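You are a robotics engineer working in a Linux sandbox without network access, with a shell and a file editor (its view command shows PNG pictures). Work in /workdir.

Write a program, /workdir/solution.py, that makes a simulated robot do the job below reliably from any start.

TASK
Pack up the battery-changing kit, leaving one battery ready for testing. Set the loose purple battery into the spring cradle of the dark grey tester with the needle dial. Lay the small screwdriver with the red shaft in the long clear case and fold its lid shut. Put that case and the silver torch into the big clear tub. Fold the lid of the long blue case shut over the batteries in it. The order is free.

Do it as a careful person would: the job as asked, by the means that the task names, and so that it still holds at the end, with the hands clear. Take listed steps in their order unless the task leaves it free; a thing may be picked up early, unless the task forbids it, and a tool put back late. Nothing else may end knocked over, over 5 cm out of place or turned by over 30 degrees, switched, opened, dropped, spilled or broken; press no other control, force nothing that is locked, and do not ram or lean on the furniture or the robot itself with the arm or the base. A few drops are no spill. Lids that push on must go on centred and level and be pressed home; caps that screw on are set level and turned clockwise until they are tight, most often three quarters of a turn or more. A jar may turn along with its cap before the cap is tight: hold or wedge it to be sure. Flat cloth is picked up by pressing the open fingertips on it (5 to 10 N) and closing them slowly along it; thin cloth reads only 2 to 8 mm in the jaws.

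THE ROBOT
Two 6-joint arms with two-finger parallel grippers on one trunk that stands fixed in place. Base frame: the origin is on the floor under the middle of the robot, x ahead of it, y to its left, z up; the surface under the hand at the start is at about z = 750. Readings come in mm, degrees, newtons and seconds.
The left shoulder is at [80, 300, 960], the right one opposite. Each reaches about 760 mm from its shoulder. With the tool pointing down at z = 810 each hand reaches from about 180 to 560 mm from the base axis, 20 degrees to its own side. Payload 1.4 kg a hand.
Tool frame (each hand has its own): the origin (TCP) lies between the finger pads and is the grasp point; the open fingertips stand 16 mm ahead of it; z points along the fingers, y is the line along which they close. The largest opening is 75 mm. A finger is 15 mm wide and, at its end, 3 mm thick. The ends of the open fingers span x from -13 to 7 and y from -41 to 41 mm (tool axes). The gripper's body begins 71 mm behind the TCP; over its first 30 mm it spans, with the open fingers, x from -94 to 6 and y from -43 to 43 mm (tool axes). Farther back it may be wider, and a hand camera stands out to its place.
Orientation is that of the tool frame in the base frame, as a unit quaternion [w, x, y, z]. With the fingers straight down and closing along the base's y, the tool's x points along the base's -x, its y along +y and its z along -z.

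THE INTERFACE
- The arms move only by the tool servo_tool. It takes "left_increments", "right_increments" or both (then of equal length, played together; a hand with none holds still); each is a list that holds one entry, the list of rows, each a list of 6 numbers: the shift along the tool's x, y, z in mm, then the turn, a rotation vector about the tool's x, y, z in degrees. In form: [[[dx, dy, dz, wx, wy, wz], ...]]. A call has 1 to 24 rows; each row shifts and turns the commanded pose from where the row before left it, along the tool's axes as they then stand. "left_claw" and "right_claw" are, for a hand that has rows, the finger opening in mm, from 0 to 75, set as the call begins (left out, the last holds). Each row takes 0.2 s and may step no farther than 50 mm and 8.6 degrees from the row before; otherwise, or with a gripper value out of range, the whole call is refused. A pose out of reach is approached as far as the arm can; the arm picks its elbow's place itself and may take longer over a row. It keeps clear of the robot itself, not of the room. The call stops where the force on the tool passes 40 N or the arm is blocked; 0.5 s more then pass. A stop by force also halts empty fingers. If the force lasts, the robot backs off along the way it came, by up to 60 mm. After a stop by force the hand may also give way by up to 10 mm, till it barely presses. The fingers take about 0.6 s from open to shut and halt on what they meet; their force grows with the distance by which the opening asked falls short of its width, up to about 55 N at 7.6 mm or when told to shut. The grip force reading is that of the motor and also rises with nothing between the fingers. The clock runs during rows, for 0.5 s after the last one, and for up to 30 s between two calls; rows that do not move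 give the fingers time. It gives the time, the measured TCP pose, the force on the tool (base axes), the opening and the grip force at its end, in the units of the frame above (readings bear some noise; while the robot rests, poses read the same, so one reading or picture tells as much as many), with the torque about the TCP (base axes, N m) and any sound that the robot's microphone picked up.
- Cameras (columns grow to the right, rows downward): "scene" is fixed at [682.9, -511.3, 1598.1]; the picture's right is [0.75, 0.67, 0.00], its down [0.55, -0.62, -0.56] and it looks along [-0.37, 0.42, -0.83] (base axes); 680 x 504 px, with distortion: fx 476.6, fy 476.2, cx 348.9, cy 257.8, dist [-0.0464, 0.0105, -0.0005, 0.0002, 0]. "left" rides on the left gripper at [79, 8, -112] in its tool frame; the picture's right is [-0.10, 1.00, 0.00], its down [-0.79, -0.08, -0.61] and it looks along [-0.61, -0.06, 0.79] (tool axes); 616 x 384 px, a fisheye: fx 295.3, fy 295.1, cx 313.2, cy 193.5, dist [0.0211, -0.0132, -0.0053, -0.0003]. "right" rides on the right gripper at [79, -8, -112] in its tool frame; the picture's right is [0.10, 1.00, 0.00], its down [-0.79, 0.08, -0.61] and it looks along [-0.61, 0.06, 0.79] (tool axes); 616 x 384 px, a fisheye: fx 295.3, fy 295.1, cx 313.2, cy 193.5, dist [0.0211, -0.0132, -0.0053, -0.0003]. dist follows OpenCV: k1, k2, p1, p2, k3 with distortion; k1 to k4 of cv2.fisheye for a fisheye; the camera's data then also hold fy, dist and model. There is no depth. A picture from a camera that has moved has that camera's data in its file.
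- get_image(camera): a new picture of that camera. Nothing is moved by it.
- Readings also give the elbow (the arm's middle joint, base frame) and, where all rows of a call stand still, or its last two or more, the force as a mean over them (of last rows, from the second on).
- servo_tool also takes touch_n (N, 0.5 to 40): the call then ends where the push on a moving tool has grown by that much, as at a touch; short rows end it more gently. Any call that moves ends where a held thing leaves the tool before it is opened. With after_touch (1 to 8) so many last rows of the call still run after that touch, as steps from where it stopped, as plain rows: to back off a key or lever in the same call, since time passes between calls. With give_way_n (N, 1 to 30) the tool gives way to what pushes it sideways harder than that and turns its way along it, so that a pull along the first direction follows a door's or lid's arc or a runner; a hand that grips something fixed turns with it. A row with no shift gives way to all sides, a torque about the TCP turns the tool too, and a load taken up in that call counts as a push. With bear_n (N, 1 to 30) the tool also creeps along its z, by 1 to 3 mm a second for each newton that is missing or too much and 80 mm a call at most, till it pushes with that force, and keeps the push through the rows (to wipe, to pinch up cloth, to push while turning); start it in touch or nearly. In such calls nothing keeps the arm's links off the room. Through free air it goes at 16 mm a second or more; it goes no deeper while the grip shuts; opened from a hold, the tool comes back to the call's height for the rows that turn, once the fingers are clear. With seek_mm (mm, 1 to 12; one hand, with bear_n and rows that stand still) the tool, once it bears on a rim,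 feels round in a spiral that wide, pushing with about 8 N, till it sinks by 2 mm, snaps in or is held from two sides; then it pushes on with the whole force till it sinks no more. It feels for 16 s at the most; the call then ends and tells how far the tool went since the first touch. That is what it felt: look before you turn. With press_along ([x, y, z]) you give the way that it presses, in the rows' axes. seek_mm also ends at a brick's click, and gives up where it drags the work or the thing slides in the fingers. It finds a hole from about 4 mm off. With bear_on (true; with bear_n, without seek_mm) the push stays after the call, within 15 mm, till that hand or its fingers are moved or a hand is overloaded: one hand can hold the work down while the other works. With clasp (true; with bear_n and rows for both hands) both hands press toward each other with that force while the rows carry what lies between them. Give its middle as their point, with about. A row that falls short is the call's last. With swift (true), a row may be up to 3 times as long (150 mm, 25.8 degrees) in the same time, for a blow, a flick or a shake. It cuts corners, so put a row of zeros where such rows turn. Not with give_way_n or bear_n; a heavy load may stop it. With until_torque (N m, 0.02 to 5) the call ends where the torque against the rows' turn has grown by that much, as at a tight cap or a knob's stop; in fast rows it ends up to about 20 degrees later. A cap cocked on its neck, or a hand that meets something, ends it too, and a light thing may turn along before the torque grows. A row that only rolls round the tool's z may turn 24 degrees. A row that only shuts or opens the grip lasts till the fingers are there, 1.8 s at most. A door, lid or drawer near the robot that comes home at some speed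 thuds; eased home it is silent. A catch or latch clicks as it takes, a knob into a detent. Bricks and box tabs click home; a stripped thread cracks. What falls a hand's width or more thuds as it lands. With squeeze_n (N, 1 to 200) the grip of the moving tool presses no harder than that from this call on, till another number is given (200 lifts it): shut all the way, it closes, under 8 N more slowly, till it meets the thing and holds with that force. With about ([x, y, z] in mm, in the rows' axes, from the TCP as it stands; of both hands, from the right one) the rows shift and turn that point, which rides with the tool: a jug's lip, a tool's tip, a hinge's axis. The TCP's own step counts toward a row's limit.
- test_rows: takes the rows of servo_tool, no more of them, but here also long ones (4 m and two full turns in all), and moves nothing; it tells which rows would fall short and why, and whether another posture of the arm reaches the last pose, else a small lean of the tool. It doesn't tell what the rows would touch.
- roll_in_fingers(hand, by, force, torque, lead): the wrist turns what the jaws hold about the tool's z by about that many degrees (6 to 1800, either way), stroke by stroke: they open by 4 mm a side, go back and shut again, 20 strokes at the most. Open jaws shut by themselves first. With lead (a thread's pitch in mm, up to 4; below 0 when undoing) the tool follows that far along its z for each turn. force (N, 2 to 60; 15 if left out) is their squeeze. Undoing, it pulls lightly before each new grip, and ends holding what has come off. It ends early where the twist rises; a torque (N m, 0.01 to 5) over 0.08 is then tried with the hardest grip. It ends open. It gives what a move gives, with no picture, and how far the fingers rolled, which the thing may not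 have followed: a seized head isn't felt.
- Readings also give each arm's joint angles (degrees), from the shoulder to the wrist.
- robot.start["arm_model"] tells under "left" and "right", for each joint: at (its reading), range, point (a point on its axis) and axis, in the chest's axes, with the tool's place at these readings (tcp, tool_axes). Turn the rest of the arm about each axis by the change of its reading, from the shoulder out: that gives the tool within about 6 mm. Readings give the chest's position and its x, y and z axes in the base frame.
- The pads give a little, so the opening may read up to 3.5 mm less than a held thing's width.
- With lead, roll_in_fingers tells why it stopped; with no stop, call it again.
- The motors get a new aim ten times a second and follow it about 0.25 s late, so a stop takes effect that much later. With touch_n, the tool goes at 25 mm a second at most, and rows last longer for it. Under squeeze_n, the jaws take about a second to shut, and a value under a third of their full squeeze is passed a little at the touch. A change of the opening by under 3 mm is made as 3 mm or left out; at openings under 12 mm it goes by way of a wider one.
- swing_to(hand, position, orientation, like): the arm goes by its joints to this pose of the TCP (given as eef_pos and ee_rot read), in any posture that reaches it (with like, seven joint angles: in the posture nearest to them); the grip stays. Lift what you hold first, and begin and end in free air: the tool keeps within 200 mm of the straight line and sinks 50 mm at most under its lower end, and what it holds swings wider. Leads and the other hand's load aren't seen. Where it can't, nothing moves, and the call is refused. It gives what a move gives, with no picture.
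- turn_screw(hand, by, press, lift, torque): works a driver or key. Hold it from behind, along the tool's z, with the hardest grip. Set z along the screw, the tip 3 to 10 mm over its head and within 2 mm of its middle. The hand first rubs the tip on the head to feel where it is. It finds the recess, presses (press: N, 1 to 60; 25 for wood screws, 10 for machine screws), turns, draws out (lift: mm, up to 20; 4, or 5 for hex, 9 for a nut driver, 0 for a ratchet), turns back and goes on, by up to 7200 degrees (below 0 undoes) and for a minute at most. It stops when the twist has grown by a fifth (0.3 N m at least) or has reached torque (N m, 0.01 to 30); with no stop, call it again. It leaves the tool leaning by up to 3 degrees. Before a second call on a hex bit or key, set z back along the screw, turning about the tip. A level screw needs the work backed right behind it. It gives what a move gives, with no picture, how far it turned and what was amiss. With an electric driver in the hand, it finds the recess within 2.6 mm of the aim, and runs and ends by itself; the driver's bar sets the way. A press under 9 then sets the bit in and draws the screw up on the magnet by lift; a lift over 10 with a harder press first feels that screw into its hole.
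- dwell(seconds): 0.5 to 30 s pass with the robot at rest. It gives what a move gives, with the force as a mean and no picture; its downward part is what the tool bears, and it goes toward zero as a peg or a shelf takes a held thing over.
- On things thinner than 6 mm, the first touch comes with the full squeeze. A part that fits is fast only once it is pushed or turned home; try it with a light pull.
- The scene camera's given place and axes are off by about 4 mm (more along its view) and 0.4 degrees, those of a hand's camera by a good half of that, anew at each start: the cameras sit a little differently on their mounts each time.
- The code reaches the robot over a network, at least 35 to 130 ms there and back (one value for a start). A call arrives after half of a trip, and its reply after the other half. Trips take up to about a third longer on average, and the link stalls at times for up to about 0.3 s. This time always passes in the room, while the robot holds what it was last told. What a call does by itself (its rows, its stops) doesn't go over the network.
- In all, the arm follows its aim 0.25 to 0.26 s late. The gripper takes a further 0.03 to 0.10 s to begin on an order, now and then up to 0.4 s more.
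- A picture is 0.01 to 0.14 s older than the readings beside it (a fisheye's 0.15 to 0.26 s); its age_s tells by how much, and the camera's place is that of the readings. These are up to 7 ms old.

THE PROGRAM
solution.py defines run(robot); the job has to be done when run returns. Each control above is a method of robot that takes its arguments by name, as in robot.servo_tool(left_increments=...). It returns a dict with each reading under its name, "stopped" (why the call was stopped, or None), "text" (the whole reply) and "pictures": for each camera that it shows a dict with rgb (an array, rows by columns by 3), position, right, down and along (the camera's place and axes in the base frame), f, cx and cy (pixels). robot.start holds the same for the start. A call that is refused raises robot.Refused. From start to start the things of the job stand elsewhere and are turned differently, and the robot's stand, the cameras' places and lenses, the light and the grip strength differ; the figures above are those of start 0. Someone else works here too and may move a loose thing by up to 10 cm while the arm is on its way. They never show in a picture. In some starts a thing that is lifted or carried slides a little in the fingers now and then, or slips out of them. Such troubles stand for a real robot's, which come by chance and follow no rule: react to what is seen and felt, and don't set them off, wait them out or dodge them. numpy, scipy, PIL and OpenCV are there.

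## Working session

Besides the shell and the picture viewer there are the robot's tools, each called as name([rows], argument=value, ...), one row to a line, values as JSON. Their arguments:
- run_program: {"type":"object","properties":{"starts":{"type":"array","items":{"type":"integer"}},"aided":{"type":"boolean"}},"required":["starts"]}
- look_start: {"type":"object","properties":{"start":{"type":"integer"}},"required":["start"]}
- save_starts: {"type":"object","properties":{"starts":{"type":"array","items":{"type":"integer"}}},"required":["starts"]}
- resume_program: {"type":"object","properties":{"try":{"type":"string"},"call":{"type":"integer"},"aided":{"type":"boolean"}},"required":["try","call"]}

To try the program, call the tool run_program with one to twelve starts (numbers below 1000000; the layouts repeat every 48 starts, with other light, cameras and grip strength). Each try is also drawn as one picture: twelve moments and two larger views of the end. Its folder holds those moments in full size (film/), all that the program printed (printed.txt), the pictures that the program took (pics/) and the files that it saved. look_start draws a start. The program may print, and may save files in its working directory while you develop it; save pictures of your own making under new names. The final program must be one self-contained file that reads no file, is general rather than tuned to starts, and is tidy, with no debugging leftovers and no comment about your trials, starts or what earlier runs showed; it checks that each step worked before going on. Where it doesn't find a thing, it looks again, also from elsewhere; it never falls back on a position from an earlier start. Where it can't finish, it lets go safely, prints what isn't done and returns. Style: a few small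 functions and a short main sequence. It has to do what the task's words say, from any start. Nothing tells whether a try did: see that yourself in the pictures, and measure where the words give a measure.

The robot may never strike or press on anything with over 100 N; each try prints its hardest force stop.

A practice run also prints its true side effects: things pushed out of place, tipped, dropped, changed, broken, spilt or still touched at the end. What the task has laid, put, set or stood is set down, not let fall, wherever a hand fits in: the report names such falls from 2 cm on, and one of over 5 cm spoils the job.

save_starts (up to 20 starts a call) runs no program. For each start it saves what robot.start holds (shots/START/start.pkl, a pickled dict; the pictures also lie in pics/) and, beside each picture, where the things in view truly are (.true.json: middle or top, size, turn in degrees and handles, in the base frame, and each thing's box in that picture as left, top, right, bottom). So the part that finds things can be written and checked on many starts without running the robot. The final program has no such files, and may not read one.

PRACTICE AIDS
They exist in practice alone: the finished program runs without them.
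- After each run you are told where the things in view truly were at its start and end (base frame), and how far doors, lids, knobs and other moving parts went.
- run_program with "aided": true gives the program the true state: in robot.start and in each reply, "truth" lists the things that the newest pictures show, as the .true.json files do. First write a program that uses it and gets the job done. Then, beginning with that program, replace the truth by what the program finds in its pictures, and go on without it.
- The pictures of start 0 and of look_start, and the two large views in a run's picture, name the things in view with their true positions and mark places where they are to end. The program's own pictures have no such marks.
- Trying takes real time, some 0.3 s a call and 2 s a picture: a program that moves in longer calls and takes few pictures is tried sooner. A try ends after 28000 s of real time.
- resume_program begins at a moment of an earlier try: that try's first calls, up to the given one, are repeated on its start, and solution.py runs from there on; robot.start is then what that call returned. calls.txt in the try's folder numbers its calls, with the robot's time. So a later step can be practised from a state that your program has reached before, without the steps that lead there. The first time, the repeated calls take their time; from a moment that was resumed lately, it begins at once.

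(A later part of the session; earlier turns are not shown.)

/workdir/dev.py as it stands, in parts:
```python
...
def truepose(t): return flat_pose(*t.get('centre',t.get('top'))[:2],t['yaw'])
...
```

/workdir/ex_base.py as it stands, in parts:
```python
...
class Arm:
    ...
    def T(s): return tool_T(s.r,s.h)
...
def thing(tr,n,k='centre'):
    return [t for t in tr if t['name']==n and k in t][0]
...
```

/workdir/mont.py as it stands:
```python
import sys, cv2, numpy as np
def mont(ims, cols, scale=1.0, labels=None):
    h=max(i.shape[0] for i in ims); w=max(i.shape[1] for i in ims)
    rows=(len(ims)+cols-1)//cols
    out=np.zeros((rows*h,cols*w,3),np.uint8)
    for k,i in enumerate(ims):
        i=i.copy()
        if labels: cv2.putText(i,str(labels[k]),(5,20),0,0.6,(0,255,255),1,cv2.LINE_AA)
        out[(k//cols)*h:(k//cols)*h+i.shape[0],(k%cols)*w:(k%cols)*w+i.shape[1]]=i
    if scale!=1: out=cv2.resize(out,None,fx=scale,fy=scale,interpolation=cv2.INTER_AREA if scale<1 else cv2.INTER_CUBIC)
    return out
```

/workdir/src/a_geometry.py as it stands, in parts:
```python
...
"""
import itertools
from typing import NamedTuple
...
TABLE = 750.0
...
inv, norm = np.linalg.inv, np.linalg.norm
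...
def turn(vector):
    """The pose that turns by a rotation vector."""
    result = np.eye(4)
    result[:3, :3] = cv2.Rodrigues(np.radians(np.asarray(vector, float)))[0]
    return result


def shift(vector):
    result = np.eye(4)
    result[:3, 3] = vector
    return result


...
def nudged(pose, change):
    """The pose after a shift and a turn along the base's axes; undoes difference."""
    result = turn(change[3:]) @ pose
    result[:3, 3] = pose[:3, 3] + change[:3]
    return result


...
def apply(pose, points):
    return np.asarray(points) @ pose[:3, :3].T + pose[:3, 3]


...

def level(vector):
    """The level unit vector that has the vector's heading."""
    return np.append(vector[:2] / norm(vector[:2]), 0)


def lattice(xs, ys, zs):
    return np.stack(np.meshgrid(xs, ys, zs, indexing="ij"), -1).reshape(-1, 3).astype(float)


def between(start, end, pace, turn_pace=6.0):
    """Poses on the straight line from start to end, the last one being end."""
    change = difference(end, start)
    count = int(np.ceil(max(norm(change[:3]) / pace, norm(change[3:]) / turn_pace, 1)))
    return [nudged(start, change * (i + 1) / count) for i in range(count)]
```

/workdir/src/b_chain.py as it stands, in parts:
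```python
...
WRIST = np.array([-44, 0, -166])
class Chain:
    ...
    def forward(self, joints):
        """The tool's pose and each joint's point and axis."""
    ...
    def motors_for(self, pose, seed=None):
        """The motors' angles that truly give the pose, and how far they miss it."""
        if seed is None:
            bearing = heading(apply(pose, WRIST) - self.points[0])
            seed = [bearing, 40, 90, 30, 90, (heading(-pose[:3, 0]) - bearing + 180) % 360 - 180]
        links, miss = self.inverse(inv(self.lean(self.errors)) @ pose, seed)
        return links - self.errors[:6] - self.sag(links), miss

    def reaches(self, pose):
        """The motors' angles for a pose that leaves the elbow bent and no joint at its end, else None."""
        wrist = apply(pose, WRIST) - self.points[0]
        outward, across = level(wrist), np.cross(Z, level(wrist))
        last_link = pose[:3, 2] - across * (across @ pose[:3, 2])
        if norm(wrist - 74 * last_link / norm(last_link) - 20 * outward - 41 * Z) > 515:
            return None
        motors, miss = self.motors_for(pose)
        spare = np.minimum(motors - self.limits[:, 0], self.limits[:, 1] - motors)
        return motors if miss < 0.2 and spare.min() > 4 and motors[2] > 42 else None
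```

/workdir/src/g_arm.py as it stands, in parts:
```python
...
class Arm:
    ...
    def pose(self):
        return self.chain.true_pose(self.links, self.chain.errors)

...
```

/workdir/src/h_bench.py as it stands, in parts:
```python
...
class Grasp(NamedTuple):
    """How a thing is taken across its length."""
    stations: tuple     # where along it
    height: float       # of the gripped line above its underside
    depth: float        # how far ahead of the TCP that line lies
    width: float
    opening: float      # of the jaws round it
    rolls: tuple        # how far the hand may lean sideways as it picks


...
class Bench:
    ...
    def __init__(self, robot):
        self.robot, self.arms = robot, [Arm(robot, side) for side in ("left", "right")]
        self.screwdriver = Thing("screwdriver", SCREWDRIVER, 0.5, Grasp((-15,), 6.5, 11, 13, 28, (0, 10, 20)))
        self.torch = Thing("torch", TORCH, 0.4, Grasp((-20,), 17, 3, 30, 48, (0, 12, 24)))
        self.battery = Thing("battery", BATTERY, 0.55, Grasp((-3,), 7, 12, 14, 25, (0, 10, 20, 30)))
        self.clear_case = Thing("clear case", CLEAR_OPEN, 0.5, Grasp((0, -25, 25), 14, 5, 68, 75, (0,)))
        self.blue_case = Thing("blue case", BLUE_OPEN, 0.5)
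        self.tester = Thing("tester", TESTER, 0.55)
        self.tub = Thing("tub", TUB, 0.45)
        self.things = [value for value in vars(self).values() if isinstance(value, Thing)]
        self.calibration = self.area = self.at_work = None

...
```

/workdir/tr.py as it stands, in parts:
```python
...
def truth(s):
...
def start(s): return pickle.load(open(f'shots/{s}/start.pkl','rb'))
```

```bash
cd /workdir; python3 - <<'E'
p='src/b_chain.py'; s=open(p).read()
old=s[s.index("    def reaches"):]
new='''    def may_reach(self, poses):
        """A quick test, for an array of poses, of the elbow's stretch and the wrist's roll."""
        wrists = poses[:, :3, :3] @ WRIST + poses[:, :3, 3] - self.points[0]
        outward = unit(wrists * [1, 1, 0])
        across = np.cross(Z, outward)
        last_links = unit(poses[:, :3, 2] - across * np.sum(across * poses[:, :3, 2], 1, keepdims=True))
        stretch = norm(wrists - 74 * last_links - 20 * outward - 41 * Z, axis=1)
        return (stretch < 510) & (np.sum(across * poses[:, :3, 1], 1) > -0.5)

    def reaches(self, pose):
        """The motors' angles for a pose that leaves the elbow bent and no joint at its end, else None."""
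        if not self.may_reach(pose[None])[0]:
            return None
        motors, miss = self.motors_for(pose)
        spare = np.minimum(motors - self.limits[:, 0], self.limits[:, 1] - motors)
        return motors if miss < 0.2 and spare.min() > 4 and motors[2] > 42 else None
'''
s=s.replace(old,new)
open(p,'w').write(s)
p='src/a_geometry.py'; s=open(p).read()
old=s[s.index("def level"):s.index("def lattice")]
s=s.replace(old,'''def unit(vectors):
    return vectors / norm(vectors, axis=-1, keepdims=True)


''').replace("import itertools","import functools\nimport itertools")
open(p,'w').write(s)
E
cat > src/d_room.py <<'E'
# ---------------------------------------------------------------- shapes and room to move

DOWN = np.diag([-1.0, 1, -1, 1])
FREE_AIR = TABLE + 140
AMPLE = 16.0
FINGER = np.array([                 # sections along the tool's z: z, x from, x to, thickness
    (16, -5, 5, 3), (0, -21, 6, 5.5), (-20, -41, 7, 11), (-34, -60, 8, 16), (-43, -92, 9, 22), (-62, -92, 10, 22)])
FINGER_MARKS = np.array([[5.3, -39.3, 12.5], [5.3, 39.3, 12.5]])


def block(low, high, spacing=6.0):
    """Points that fill a box."""
    return lattice(*(np.linspace(a, b, int(np.ceil((b - a) / spacing)) + 1) for a, b in zip(low, high)))


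def rounded_square(half_x, half_y, z, count=150):
    around = np.linspace(0, 2 * np.pi, count, endpoint=False)
    x, y = np.cos(around), np.sin(around)
    return np.c_[half_x * x, half_y * y, 0 * x] / (x ** 4 + y ** 4)[:, None] ** 0.25 + z * Z


def balls(points, radius=0.0):
    return np.c_[points, np.full(len(points), radius)]


@functools.lru_cache
def hand_shape(gap):
    """The hand as balls in the tool's frame: rows of x, y, z and radius."""
    pieces = [[[80, 0, -118, 22], [-44, 0, -105, 34], [-82, 0, -88, 22], [-44, 0, -165, 40], [-44, 0, -235, 48]],
              balls(block((0, 0, -118), (60, 0, -118), 15), 10), balls(lattice(range(-86, 1, 12), [-36, 36], [-72]), 9),
              balls(lattice([-86, -1], [-22, -7, 7, 22], [-72]), 9)]
    for z in (14.5, 8, 0, -10, -21, -34, -52):
        back, front, thickness = (np.interp(-z, -FINGER[:, 0], FINGER[:, i]) for i in (1, 2, 3))
        xs = np.linspace(back + thickness / 3, front - thickness / 3, int((front - back) / (thickness / 2 + 6)) + 2)
        pieces.append(balls(lattice(xs, [(gap + thickness) / 2, -(gap + thickness) / 2], [z]), thickness / 2))
    return np.vstack(pieces)


def lowest(poses, shape):
    return np.min(poses[..., 2, :3] @ shape[:, :3].T - shape[:, 3], -1) + poses[..., 2, 3]


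def raised(poses, shape, floor):
    """The poses, lifted as far as it takes to keep the shape above a floor."""
    poses = np.array(poses)
    poses[..., 2, 3] += np.maximum(0, floor - lowest(poses, shape))
    return poses


def leaning(chain, position, yaw, lean):
    """A pose with the fingers down, but leaning away from the arm's foot."""
    return shift(position) @ turn(lean * unit(np.cross(position - chain.points[0], Z))) @ turn(yaw * Z) @ DOWN


class Room:
    """What a hand has to keep clear of: the table, the beam that bears the arms and the given points."""
    BEAM = np.vstack([block((160, -430, 796), (160, 430, 860)), block((60, -430, 860), (160, 430, 860), 8)])

    def __init__(self, clouds):
        self.tree = cKDTree(np.vstack([self.BEAM, *clouds]))

    def clearance(self, poses, shape):
        """For each pose, how far the shape stays from everything."""
        poses = np.array(poses)
        points = shape[:, :3] @ poses[:, :3, :3].transpose(0, 2, 1) + poses[:, None, :3, 3]
        free = np.where(shape[:, 2] < -25, points[..., 2] - TABLE, np.inf)
        for part in (shape[:, 3] <= 11, shape[:, 3] > 11):
            nearest = self.tree.query(points[:, part], distance_upper_bound=AMPLE + shape[part, 3].max(initial=0))[0]
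            free[:, part] = np.minimum(free[:, part], nearest)
        return np.min(free - shape[:, 3], 1)

    def crowding(self, poses, shape):
        """For each pose, what it costs to come so close to things."""
        clearance = self.clearance(poses, shape)
        return np.where(clearance > 2, 40 / clearance.clip(2, AMPLE) - 40 / AMPLE, np.inf)


def cheapest(options, rate, budget):
    """The best outcome of rate(option, budget left) over (cost, option) pairs, that cost added; or None."""
    best = None
    for cost, option in sorted(options, key=lambda pair: pair[0]):
        if cost + 0.3 >= budget:
            break
        outcome = rate(option, budget - cost)
        if outcome and outcome.cost + cost < budget:
            budget = outcome.cost + cost
            best = outcome._replace(cost=budget)
    return best


class Route(NamedTuple):
    """A way down from free air: its top, a pose just short of the goal, and the goal."""
    cost: float
    top: np.ndarray = None
    near: np.ndarray = None
    goal: np.ndarray = None


def route_to(chain, goal, shape, room, budget):
    """The roomiest way down to a pose, or None; its last leg runs along the fingers."""
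    near, motors = goal @ shift(-32 * Z), chain.reaches(goal)
    if motors is None or chain.reaches(near) is None:
        return None
    shape = np.vstack([shape, balls([apply(inv(goal), chain.forward(motors)[1][4])], 48)])
    least = room.crowding(between(near, goal, 8), shape).max()
    outward = unit((goal[:3, 3] - chain.points[0]) * [1, 1, 0])

    def rate(bend, budget):
        top = raised(nudged(near, np.r_[-bend[0] * outward, bend[1] * np.cross(outward, Z)]), shape, FREE_AIR)
        cost = room.crowding(between(top, near, 9), shape).max() - least if chain.may_reach(top[None])[0] else np.inf
        return Route(max(cost, 0), top, near, goal) if cost < budget and chain.reaches(top) is not None else None

    bends = (0, 0), (30, 0), (0, 12), (30, 12), (70, 0), (70, 12), (0, 24), (-30, 0)
    return cheapest([(least + 0.02 * i, bend) for i, bend in enumerate(bends)], rate, budget)


def best_route(chain, costs, goals, shape, room, budget):
    """The best route to any of an array of goals, each of which has a cost of its own."""
    likely = chain.may_reach(goals) & (costs < budget)
    if not likely.any():
        return None
    options = [(cost + crowding, (goal, crowding)) for cost, goal, crowding
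               in zip(costs[likely], goals[likely], room.crowding(goals[likely], shape))]

    def rate(option, budget):
        route = route_to(chain, option[0], shape, room, budget + option[1])
        return route and route._replace(cost=route.cost - option[1])

    return cheapest(options, rate, budget)
E
cat > src/i_carry.py <<'E'
# ---------------------------------------------------------------- planning to pick and place

BUDGET = 45
VIA_TABLE = Route(9)        # stands for laying a thing down somewhere else first


class Plan(NamedTuple):
    """A hold is the pose, in the tool's frame, of the line along which a thing is gripped."""
    cost: float
    arm: Arm
    hold: np.ndarray
    route: Route


class Spots(NamedTuple):
    """Where a thing may be laid: (cost, pose) pairs, the height of the floor there, and the room round it."""
    poses: list
    floor: float
    room: Room


def both_ways(values):
    return np.unique([sign * value for value in values for sign in (1, -1)])


def holds(grasp):
    """The ways to hold a thing, as (cost, hold) pairs."""
    return [(abs(x - grasp.stations[0]) / 20 + (pitch / 20) ** 2,
             shift(grasp.depth * Z) @ inv(shift(x * X) @ turn(pitch * Y) @ turn(flip * Z) @ DOWN))
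            for x in grasp.stations for flip in (0, 180) for pitch in both_ways((0, 11, 22, 32, 42))]


def load_shape(thing, hold):
    corners = np.vstack([part[0] for part in thing.kind.parts])
    return balls(apply(hold @ shift(-thing.grasp.height * Z), np.vstack([corners[::3], thing.kind.bulk[::13]])))


def tools_at(thing, poses, hold, rolls):
    """The tool's poses with the held thing at each of the poses and the hand leaning sideways by each roll."""
    leans = np.array([shift(thing.grasp.height * Z) @ turn(roll * X) @ inv(hold) for roll in rolls])
    return (np.array(poses)[:, None] @ leans).reshape(-1, 4, 4)


def pick_route(arm, thing, pose, hold, room, budget):
    rolls = both_ways(thing.grasp.rolls)
    goals = raised(tools_at(thing, [pose], hold, rolls), hand_shape(thing.grasp.width + 2), pose[2, 3] + 1)
    return best_route(arm.chain, (rolls / 12) ** 2, goals, hand_shape(thing.grasp.opening), room, budget)


def place_route(arm, thing, hold, spots, budget):
    hand, load = hand_shape(thing.grasp.release), load_shape(thing, hold)
    rolls = both_ways((0, 10, 19, 27, 36) if any(thing.grasp.rolls) else (0, 10, 19, 27))
    costs, poses = zip(*spots.poses)
    costs = np.add.outer(costs, (rolls / (25 if any(thing.grasp.rolls) else 13)) ** 2).ravel()
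    goals = raised(tools_at(thing, poses, hold, rolls), np.vstack([hand, load]), spots.floor)
    brushing = load + 0.07 * (load.mean(0) - load)
    return best_route(arm.chain, costs, goals, np.vstack([hand, brushing]), spots.room, budget)


def plan_carry(bench, thing, spots, budget=BUDGET, detour=VIA_TABLE):
    """The best arm, hold and way to pick a thing up so that it can be laid on one of the spots."""
    room = bench.room(thing)

    def rate(option, budget):
        arm, hold = option
        pick = pick_route(arm, thing, thing.pose, hold, room, min(budget, 25))
        if not pick or detour and not arm.chain.reaches(pick.goal) is not None:
            pick = detour
        place = pick and place_route(arm, thing, hold, spots, budget - pick.cost)
        return place and Plan(pick.cost + place.cost, arm, hold, pick)

    return cheapest([(cost, (arm, hold)) for arm in bench.arms for cost, hold in holds(thing.grasp)], rate, budget)
E
python3 - <<'E'
p='/workdir/src/i_carry.py'; s=open(p).read()
s=s.replace('''        pick = pick_route(arm, thing, thing.pose, hold, room, min(budget, 25))
        if not pick or detour and not arm.chain.reaches(pick.goal) is not None:
            pick = detour
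''','''        pick = pick_route(arm, thing, thing.pose, hold, room, budget) or detour
''')
open(p,'w').write(s)
p='/workdir/src/h_bench.py'; s=open(p).read()
s=s.replace("    opening: float      # of the jaws round it\n","    opening: float      # of the jaws as they come down round it\n    release: float      # of the jaws as they let it go\n")
s=s.replace("Grasp((-15,), 6.5, 11, 13, 28, (0, 10, 20))","Grasp((-15, -40), 6.5, 11, 13, 28, 23, (0, 10, 20))")
s=s.replace("Grasp((-20,), 17, 3, 30, 48, (0, 12, 24))","Grasp((-20, -45, 5), 17, 3, 30, 46, 38, (0, 12, 24))")
s=s.replace("Grasp((-3,), 7, 12, 14, 25, (0, 10, 20, 30))","Grasp((-3,), 7, 12, 14, 25, 19, (0, 10, 20, 30))")
s=s.replace("Grasp((0, -25, 25), 14, 5, 68, 75, (0,))","Grasp((0, -28, 28), 14, 5, 68, 75, 75, (0,))")
open(p,'w').write(s)
E
cat > t22.py <<'E'
from dev import *
class R: pass
def bench_for(s):
    r=R(); r.start=start(s); b=Bench(r); T=truth(s)
    for th,n in zip(b.things,('small screwdriver','torch','doubtful battery','clear case','blue case','tester cradle','clear plastic tub')): th.pose=truepose(T[n])
    for a in b.arms: a.chain.errors[16]=-1
    return b
def desc(p,th):
    if not p: return 'NONE'
    return '%s %4.1f (pick %4.1f%s) p%3.0f x%3.0f'%(p.arm.side[0],p.cost,p.route.cost,'*' if p.route.goal is None else ' ',np.degrees(np.arcsin(p.hold[2,0])),inv(p.hold@shift([0,0,0]))[0,3])
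class Pair(NamedTuple):
    cost:float
    side:int
    p:Plan
    q:Plan
if __name__=='__main__':
  for s in range(int(sys.argv[1]),48,2):
    b=bench_for(s); t=time.time(); out='%2d'%s
    th=b.screwdriver; c=b.clear_case
    sp=Spots([(abs(y+8)/8,c.pose@shift([0,y,4])@turn(a*Z)) for y in (-8,-14) for a in (0,180)],TABLE+4,b.room(th))
    p=plan_carry(b,th,sp); out+=' SD '+desc(p,th)+' %.1fs |'%(time.time()-t); t=time.time()
    th.pose=None; c.kind=CLEAR_SHUT; to=b.torch; res=[]
    def rate(side,budget):
        F=b.tub.pose@shift(7*Z)@turn(side*Z)
        sc=Spots([(0,F@shift([0,-24,0])@turn(a*Z)) for a in (0,180)],TABLE+7,b.room(c))
        p=plan_carry(b,c,sc,budget)
        if not p: return None
        keep=c.pose; c.pose=sc.poses[0][1]
        sp=Spots([(abs(x)/30,F@shift([x,y,0])@turn(a*Z)) for x in (-14,0,14) for y in (42,52) for a in (0,180)],TABLE+7,b.room(to))
        q=plan_carry(b,to,sp,budget-p.cost); c.pose=keep
        return q and Pair(p.cost+q.cost,side,p,q)
    r=cheapest([(0,a) for a in (0,90,180,270)],rate,60)
    out+=(' side %3d CASE '%r[1]+desc(r[2],c)+' | TORCH '+desc(r[3],to) if r else 'NONE')+' %.1fs'%(time.time()-t)
    print(out,flush=True)
E
cat > par.sh <<'E'
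export OMP_NUM_THREADS=1 OPENBLAS_NUM_THREADS=1
timeout 550 python3 $1 0 > o1.txt 2>&1 & timeout 550 python3 $1 1 > o2.txt 2>&1; wait; sort -n -s o1.txt o2.txt
E
bash par.sh t22.py
```

```text
 0 SD l  3.1 (pick  0.0 ) p  0 x-15 0.2s | side  90 CASE r 10.7 (pick  9.0*) p  0 x  0 | TORCH r  2.9 (pick  1.4 ) p-11 x-19 2.1s
 1 SD l  3.0 (pick  0.0 ) p  0 x-15 0.1s | side 270 CASE l  1.8 (pick  0.0 ) p  0 x -0 | TORCH r  1.5 (pick  1.3 ) p  0 x-20 1.0s
 2 SD l  3.0 (pick  0.0 ) p  0 x-15 0.2s | side   0 CASE r 15.9 (pick  9.0*) p  0 x -0 | TORCH r  2.8 (pick  0.0 ) p  0 x-20 2.1s
 3 SD l  3.0 (pick  0.0 ) p  0 x-15 0.2s | side 270 CASE r 11.2 (pick  9.0*) p  0 x  0 | TORCH r  1.6 (pick  0.0 ) p-11 x-19 1.8s
 4 SD l  4.2 (pick  0.0 ) p-22 x-11 0.3s | side  90 CASE r 14.3 (pick  9.0*) p  0 x -0 | TORCH r  3.9 (pick  0.0 ) p  0 x  5 1.9s
 5 SD l  3.0 (pick  0.0 ) p  0 x-15 0.1s | side   0 CASE l  8.5 (pick  0.0 ) p  0 x  0 | TORCH l  2.8 (pick  0.0 ) p  0 x-20 1.2s
 6 SD l  3.0 (pick  0.0 ) p  0 x-15 0.2s | side 270 CASE r 10.8 (pick  9.0*) p  0 x -0 | TORCH r  1.6 (pick  0.0 ) p-11 x-19 2.2s
 7 SD l  3.1 (pick  0.0 ) p  0 x-15 0.2s | side 270 CASE l  6.8 (pick  0.0 ) p  0 x 28 | TORCH r  0.1 (pick  0.0 ) p  0 x-20 2.0s
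 8 SD l  9.2 (pick  4.8 ) p  0 x-40 0.2s | side 270 CASE l  2.3 (pick  0.0 ) p  0 x -0 | TORCH r  5.0 (pick  1.9 ) p  0 x-45 1.7s
 9 SD l  3.0 (pick  0.0 ) p  0 x-15 0.1s | side 270 CASE l  2.2 (pick  0.0 ) p  0 x -0 | TORCH l  1.1 (pick  1.0 ) p  0 x-20 1.1s
10 SD l  3.3 (pick  0.2 ) p  0 x-15 0.1s | side  90 CASE r 12.2 (pick  9.0*) p  0 x 28 | TORCH r  4.8 (pick  1.5 ) p-11 x  6 2.0s
11 SD l  3.1 (pick  0.0 ) p  0 x-15 0.2s | side 270 CASE r 11.2 (pick  9.0*) p  0 x  0 | TORCH r  1.3 (pick  0.0 ) p-11 x-19 2.5s
12 SD l  3.1 (pick  0.0 ) p  0 x-15 0.2s | side 270 CASE l  3.4 (pick  0.0 ) p  0 x-28 | TORCH r  1.1 (pick  1.0 ) p  0 x-20 2.0s
13 SD l  3.1 (pick  0.0 ) p  0 x-15 0.2s | side 270 CASE r 11.2 (pick  9.0*) p  0 x  0 | TORCH r  0.1 (pick  0.0 ) p  0 x-20 1.6s
14 SD l  3.0 (pick  0.0 ) p  0 x-15 0.2s | side 270 CASE r 11.2 (pick  9.0*) p  0 x  0 | TORCH r  0.1 (pick  0.0 ) p  0 x-20 2.5s
15 SD l  3.0 (pick  0.0 ) p  0 x-15 0.2s | side  90 CASE r 10.7 (pick  9.0*) p  0 x -0 | TORCH r  1.6 (pick  0.0 ) p  0 x-20 1.8s
16 SD l  4.5 (pick  1.5 ) p  0 x-15 0.1s | side  90 CASE l  6.9 (pick  0.0 ) p  0 x 28 | TORCH r  2.6 (pick  1.0 ) p  0 x-20 1.8s
17 SD l  3.0 (pick  0.0 ) p  0 x-15 0.2s | side  90 CASE r 10.7 (pick  9.0*) p  0 x  0 | TORCH r  0.2 (pick  0.0 ) p  0 x-20 1.1s
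18 SD l  3.8 (pick  0.7 ) p  0 x-15 0.2s | side  90 CASE r 12.2 (pick  9.0*) p  0 x-28 | TORCH r  1.6 (pick  0.0 ) p-11 x-19 2.0s
19 SD l  8.3 (pick  2.4 ) p  0 x-15 0.2s | side  90 CASE l  4.9 (pick  1.8 ) p  0 x-28 | TORCH l  1.5 (pick  1.3 ) p  0 x-20 0.9s
20 SD l  3.3 (pick  0.0 ) p 11 x-17 0.2s |NONE 0.8s
21 SD l  3.1 (pick  0.0 ) p  0 x-15 0.2s | side 270 CASE l  6.9 (pick  0.0 ) p  0 x-28 | TORCH r  4.4 (pick  4.3 ) p  0 x-20 2.3s
22 SD l  3.7 (pick  0.7 ) p  0 x-15 0.1s | side  90 CASE r  1.8 (pick  0.0 ) p  0 x -0 | TORCH r  2.6 (pick  1.0 ) p  0 x-20 1.3s
23 SD l  3.0 (pick  0.0 ) p  0 x-15 0.2s | side   0 CASE l  8.9 (pick  0.0 ) p  0 x-28 | TORCH r  2.7 (pick  1.0 ) p-11 x-19 1.0s
24 SD l  3.1 (pick  0.0 ) p  0 x-15 0.2s | side  90 CASE r  6.2 (pick  0.0 ) p-11 x  1 | TORCH r  0.1 (pick  0.0 ) p  0 x-20 1.3s
25 SD l  4.5 (pick  1.4 ) p  0 x-15 0.1s | side  90 CASE r 10.7 (pick  9.0*) p  0 x  0 | TORCH r  2.6 (pick  1.0 ) p  0 x-20 2.2s
26 SD l  3.0 (pick  0.0 ) p  0 x-15 0.2s | side  90 CASE r 12.6 (pick  9.0*) p  0 x-28 | TORCH r  0.1 (pick  0.0 ) p  0 x-20 1.2s
27 SD l  5.6 (pick  1.4 ) p-22 x-11 0.3s | side  90 CASE l  7.5 (pick  0.0 ) p 11 x 27 | TORCH r  0.1 (pick  0.0 ) p  0 x-20 1.6s
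28 SD l  3.2 (pick  0.1 ) p  0 x-15 0.1s | side 270 CASE r 11.2 (pick  9.0*) p  0 x  0 | TORCH r  0.1 (pick  0.0 ) p  0 x-20 1.1s
29 SD l  3.1 (pick  0.0 ) p  0 x-15 0.1s | side  90 CASE l  1.7 (pick  0.0 ) p  0 x -0 | TORCH l  1.5 (pick  1.4 ) p  0 x-20 0.7s
30 SD l  3.1 (pick  0.0 ) p  0 x-15 0.2s | side  90 CASE r 11.2 (pick  9.0*) p  0 x  0 | TORCH r  1.6 (pick  0.0 ) p-11 x-19 2.4s
31 SD l  3.1 (pick  0.0 ) p  0 x-15 0.2s | side   0 CASE r 14.5 (pick  9.0*) p  0 x -0 | TORCH r  3.6 (pick  0.0 ) p  0 x  5 2.8s
32 SD r  6.3 (pick  0.7 ) p-22 x-36 0.2s | side 180 CASE r 14.5 (pick  9.0*) p  0 x -0 | TORCH r  1.0 (pick  0.0 ) p-11 x-19 1.7s
33 SD l  3.2 (pick  0.0 ) p 11 x-17 0.2s | side 270 CASE r 11.2 (pick  9.0*) p  0 x  0 | TORCH r  0.1 (pick  0.0 ) p  0 x-20 1.7s
34 SD l  3.1 (pick  0.0 ) p  0 x-15 0.2s | side 270 CASE l  3.4 (pick  0.0 ) p  0 x-28 | TORCH r  0.4 (pick  0.3 ) p  0 x-20 1.6s
35 SD l  3.1 (pick  0.0 ) p  0 x-15 0.2s | side  90 CASE l  6.9 (pick  0.0 ) p  0 x 28 | TORCH r  2.7 (pick  1.0 ) p  0 x-20 1.5s
36 SD l  3.0 (pick  0.0 ) p  0 x-15 0.3s | side  90 CASE r 10.8 (pick  9.0*) p  0 x  0 | TORCH r  3.3 (pick  1.7 ) p  0 x-20 2.1s
37 SD l  3.0 (pick  0.0 ) p  0 x-15 0.2s | side  90 CASE r 12.5 (pick  9.0*) p  0 x -0 | TORCH r  1.8 (pick  0.0 ) p  0 x  5 1.9s
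38 SD l  3.5 (pick  0.4 ) p  0 x-15 0.1s | side 180 CASE r 14.5 (pick  9.0*) p  0 x -0 | TORCH r  3.6 (pick  0.0 ) p  0 x  5 2.2s
39 SD l  3.0 (pick  0.0 ) p  0 x-15 0.2s | side 270 CASE l  3.5 (pick  0.0 ) p  0 x -0 | TORCH l  1.3 (pick  0.0 ) p  0 x-20 1.1s
40 SD l  3.1 (pick  0.1 ) p  0 x-15 0.1s | side 180 CASE r 14.5 (pick  9.0*) p  0 x -0 | TORCH r  2.7 (pick  1.0 ) p  0 x  5 1.9s
41 SD l  3.0 (pick  0.0 ) p  0 x-15 0.2s | side  90 CASE r 10.7 (pick  9.0*) p  0 x  0 | TORCH r  3.2 (pick  1.6 ) p-11 x-19 2.0s
42 SD r 17.1 (pick  0.0 ) p-42 x -8 0.5s | side  90 CASE r 12.5 (pick  9.0*) p  0 x -0 | TORCH r  1.8 (pick  0.0 ) p  0 x  5 0.9s
43 SD l  5.2 (pick  1.0 ) p-22 x-11 0.1s | side  90 CASE l  6.9 (pick  0.0 ) p  0 x 28 | TORCH r  1.9 (pick  0.3 ) p-11 x-19 1.5s
44 SD l  3.1 (pick  0.0 ) p  0 x-15 0.2s | side  90 CASE r 11.2 (pick  9.0*) p  0 x  0 | TORCH r  0.1 (pick  0.0 ) p  0 x-20 1.7s
45 SD l  7.7 (pick  1.1 ) p-32 x -9 0.2s | side  90 CASE r 10.8 (pick  9.0*) p  0 x  0 | TORCH r  1.6 (pick  0.0 ) p  0 x-20 1.9s
46 SD l  3.1 (pick  0.0 ) p  0 x-15 0.1s | side   0 CASE l 10.0 (pick  0.0 ) p  0 x-28 | TORCH r  1.7 (pick  0.0 ) p  0 x  5 1.5s
47 SD l  3.1 (pick  0.0 ) p  0 x-15 0.3s | side 270 CASE r 12.4 (pick  9.0*) p  0 x 28 | TORCH r  3.3 (pick  0.0 ) p-11 x  6 2.5s
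```

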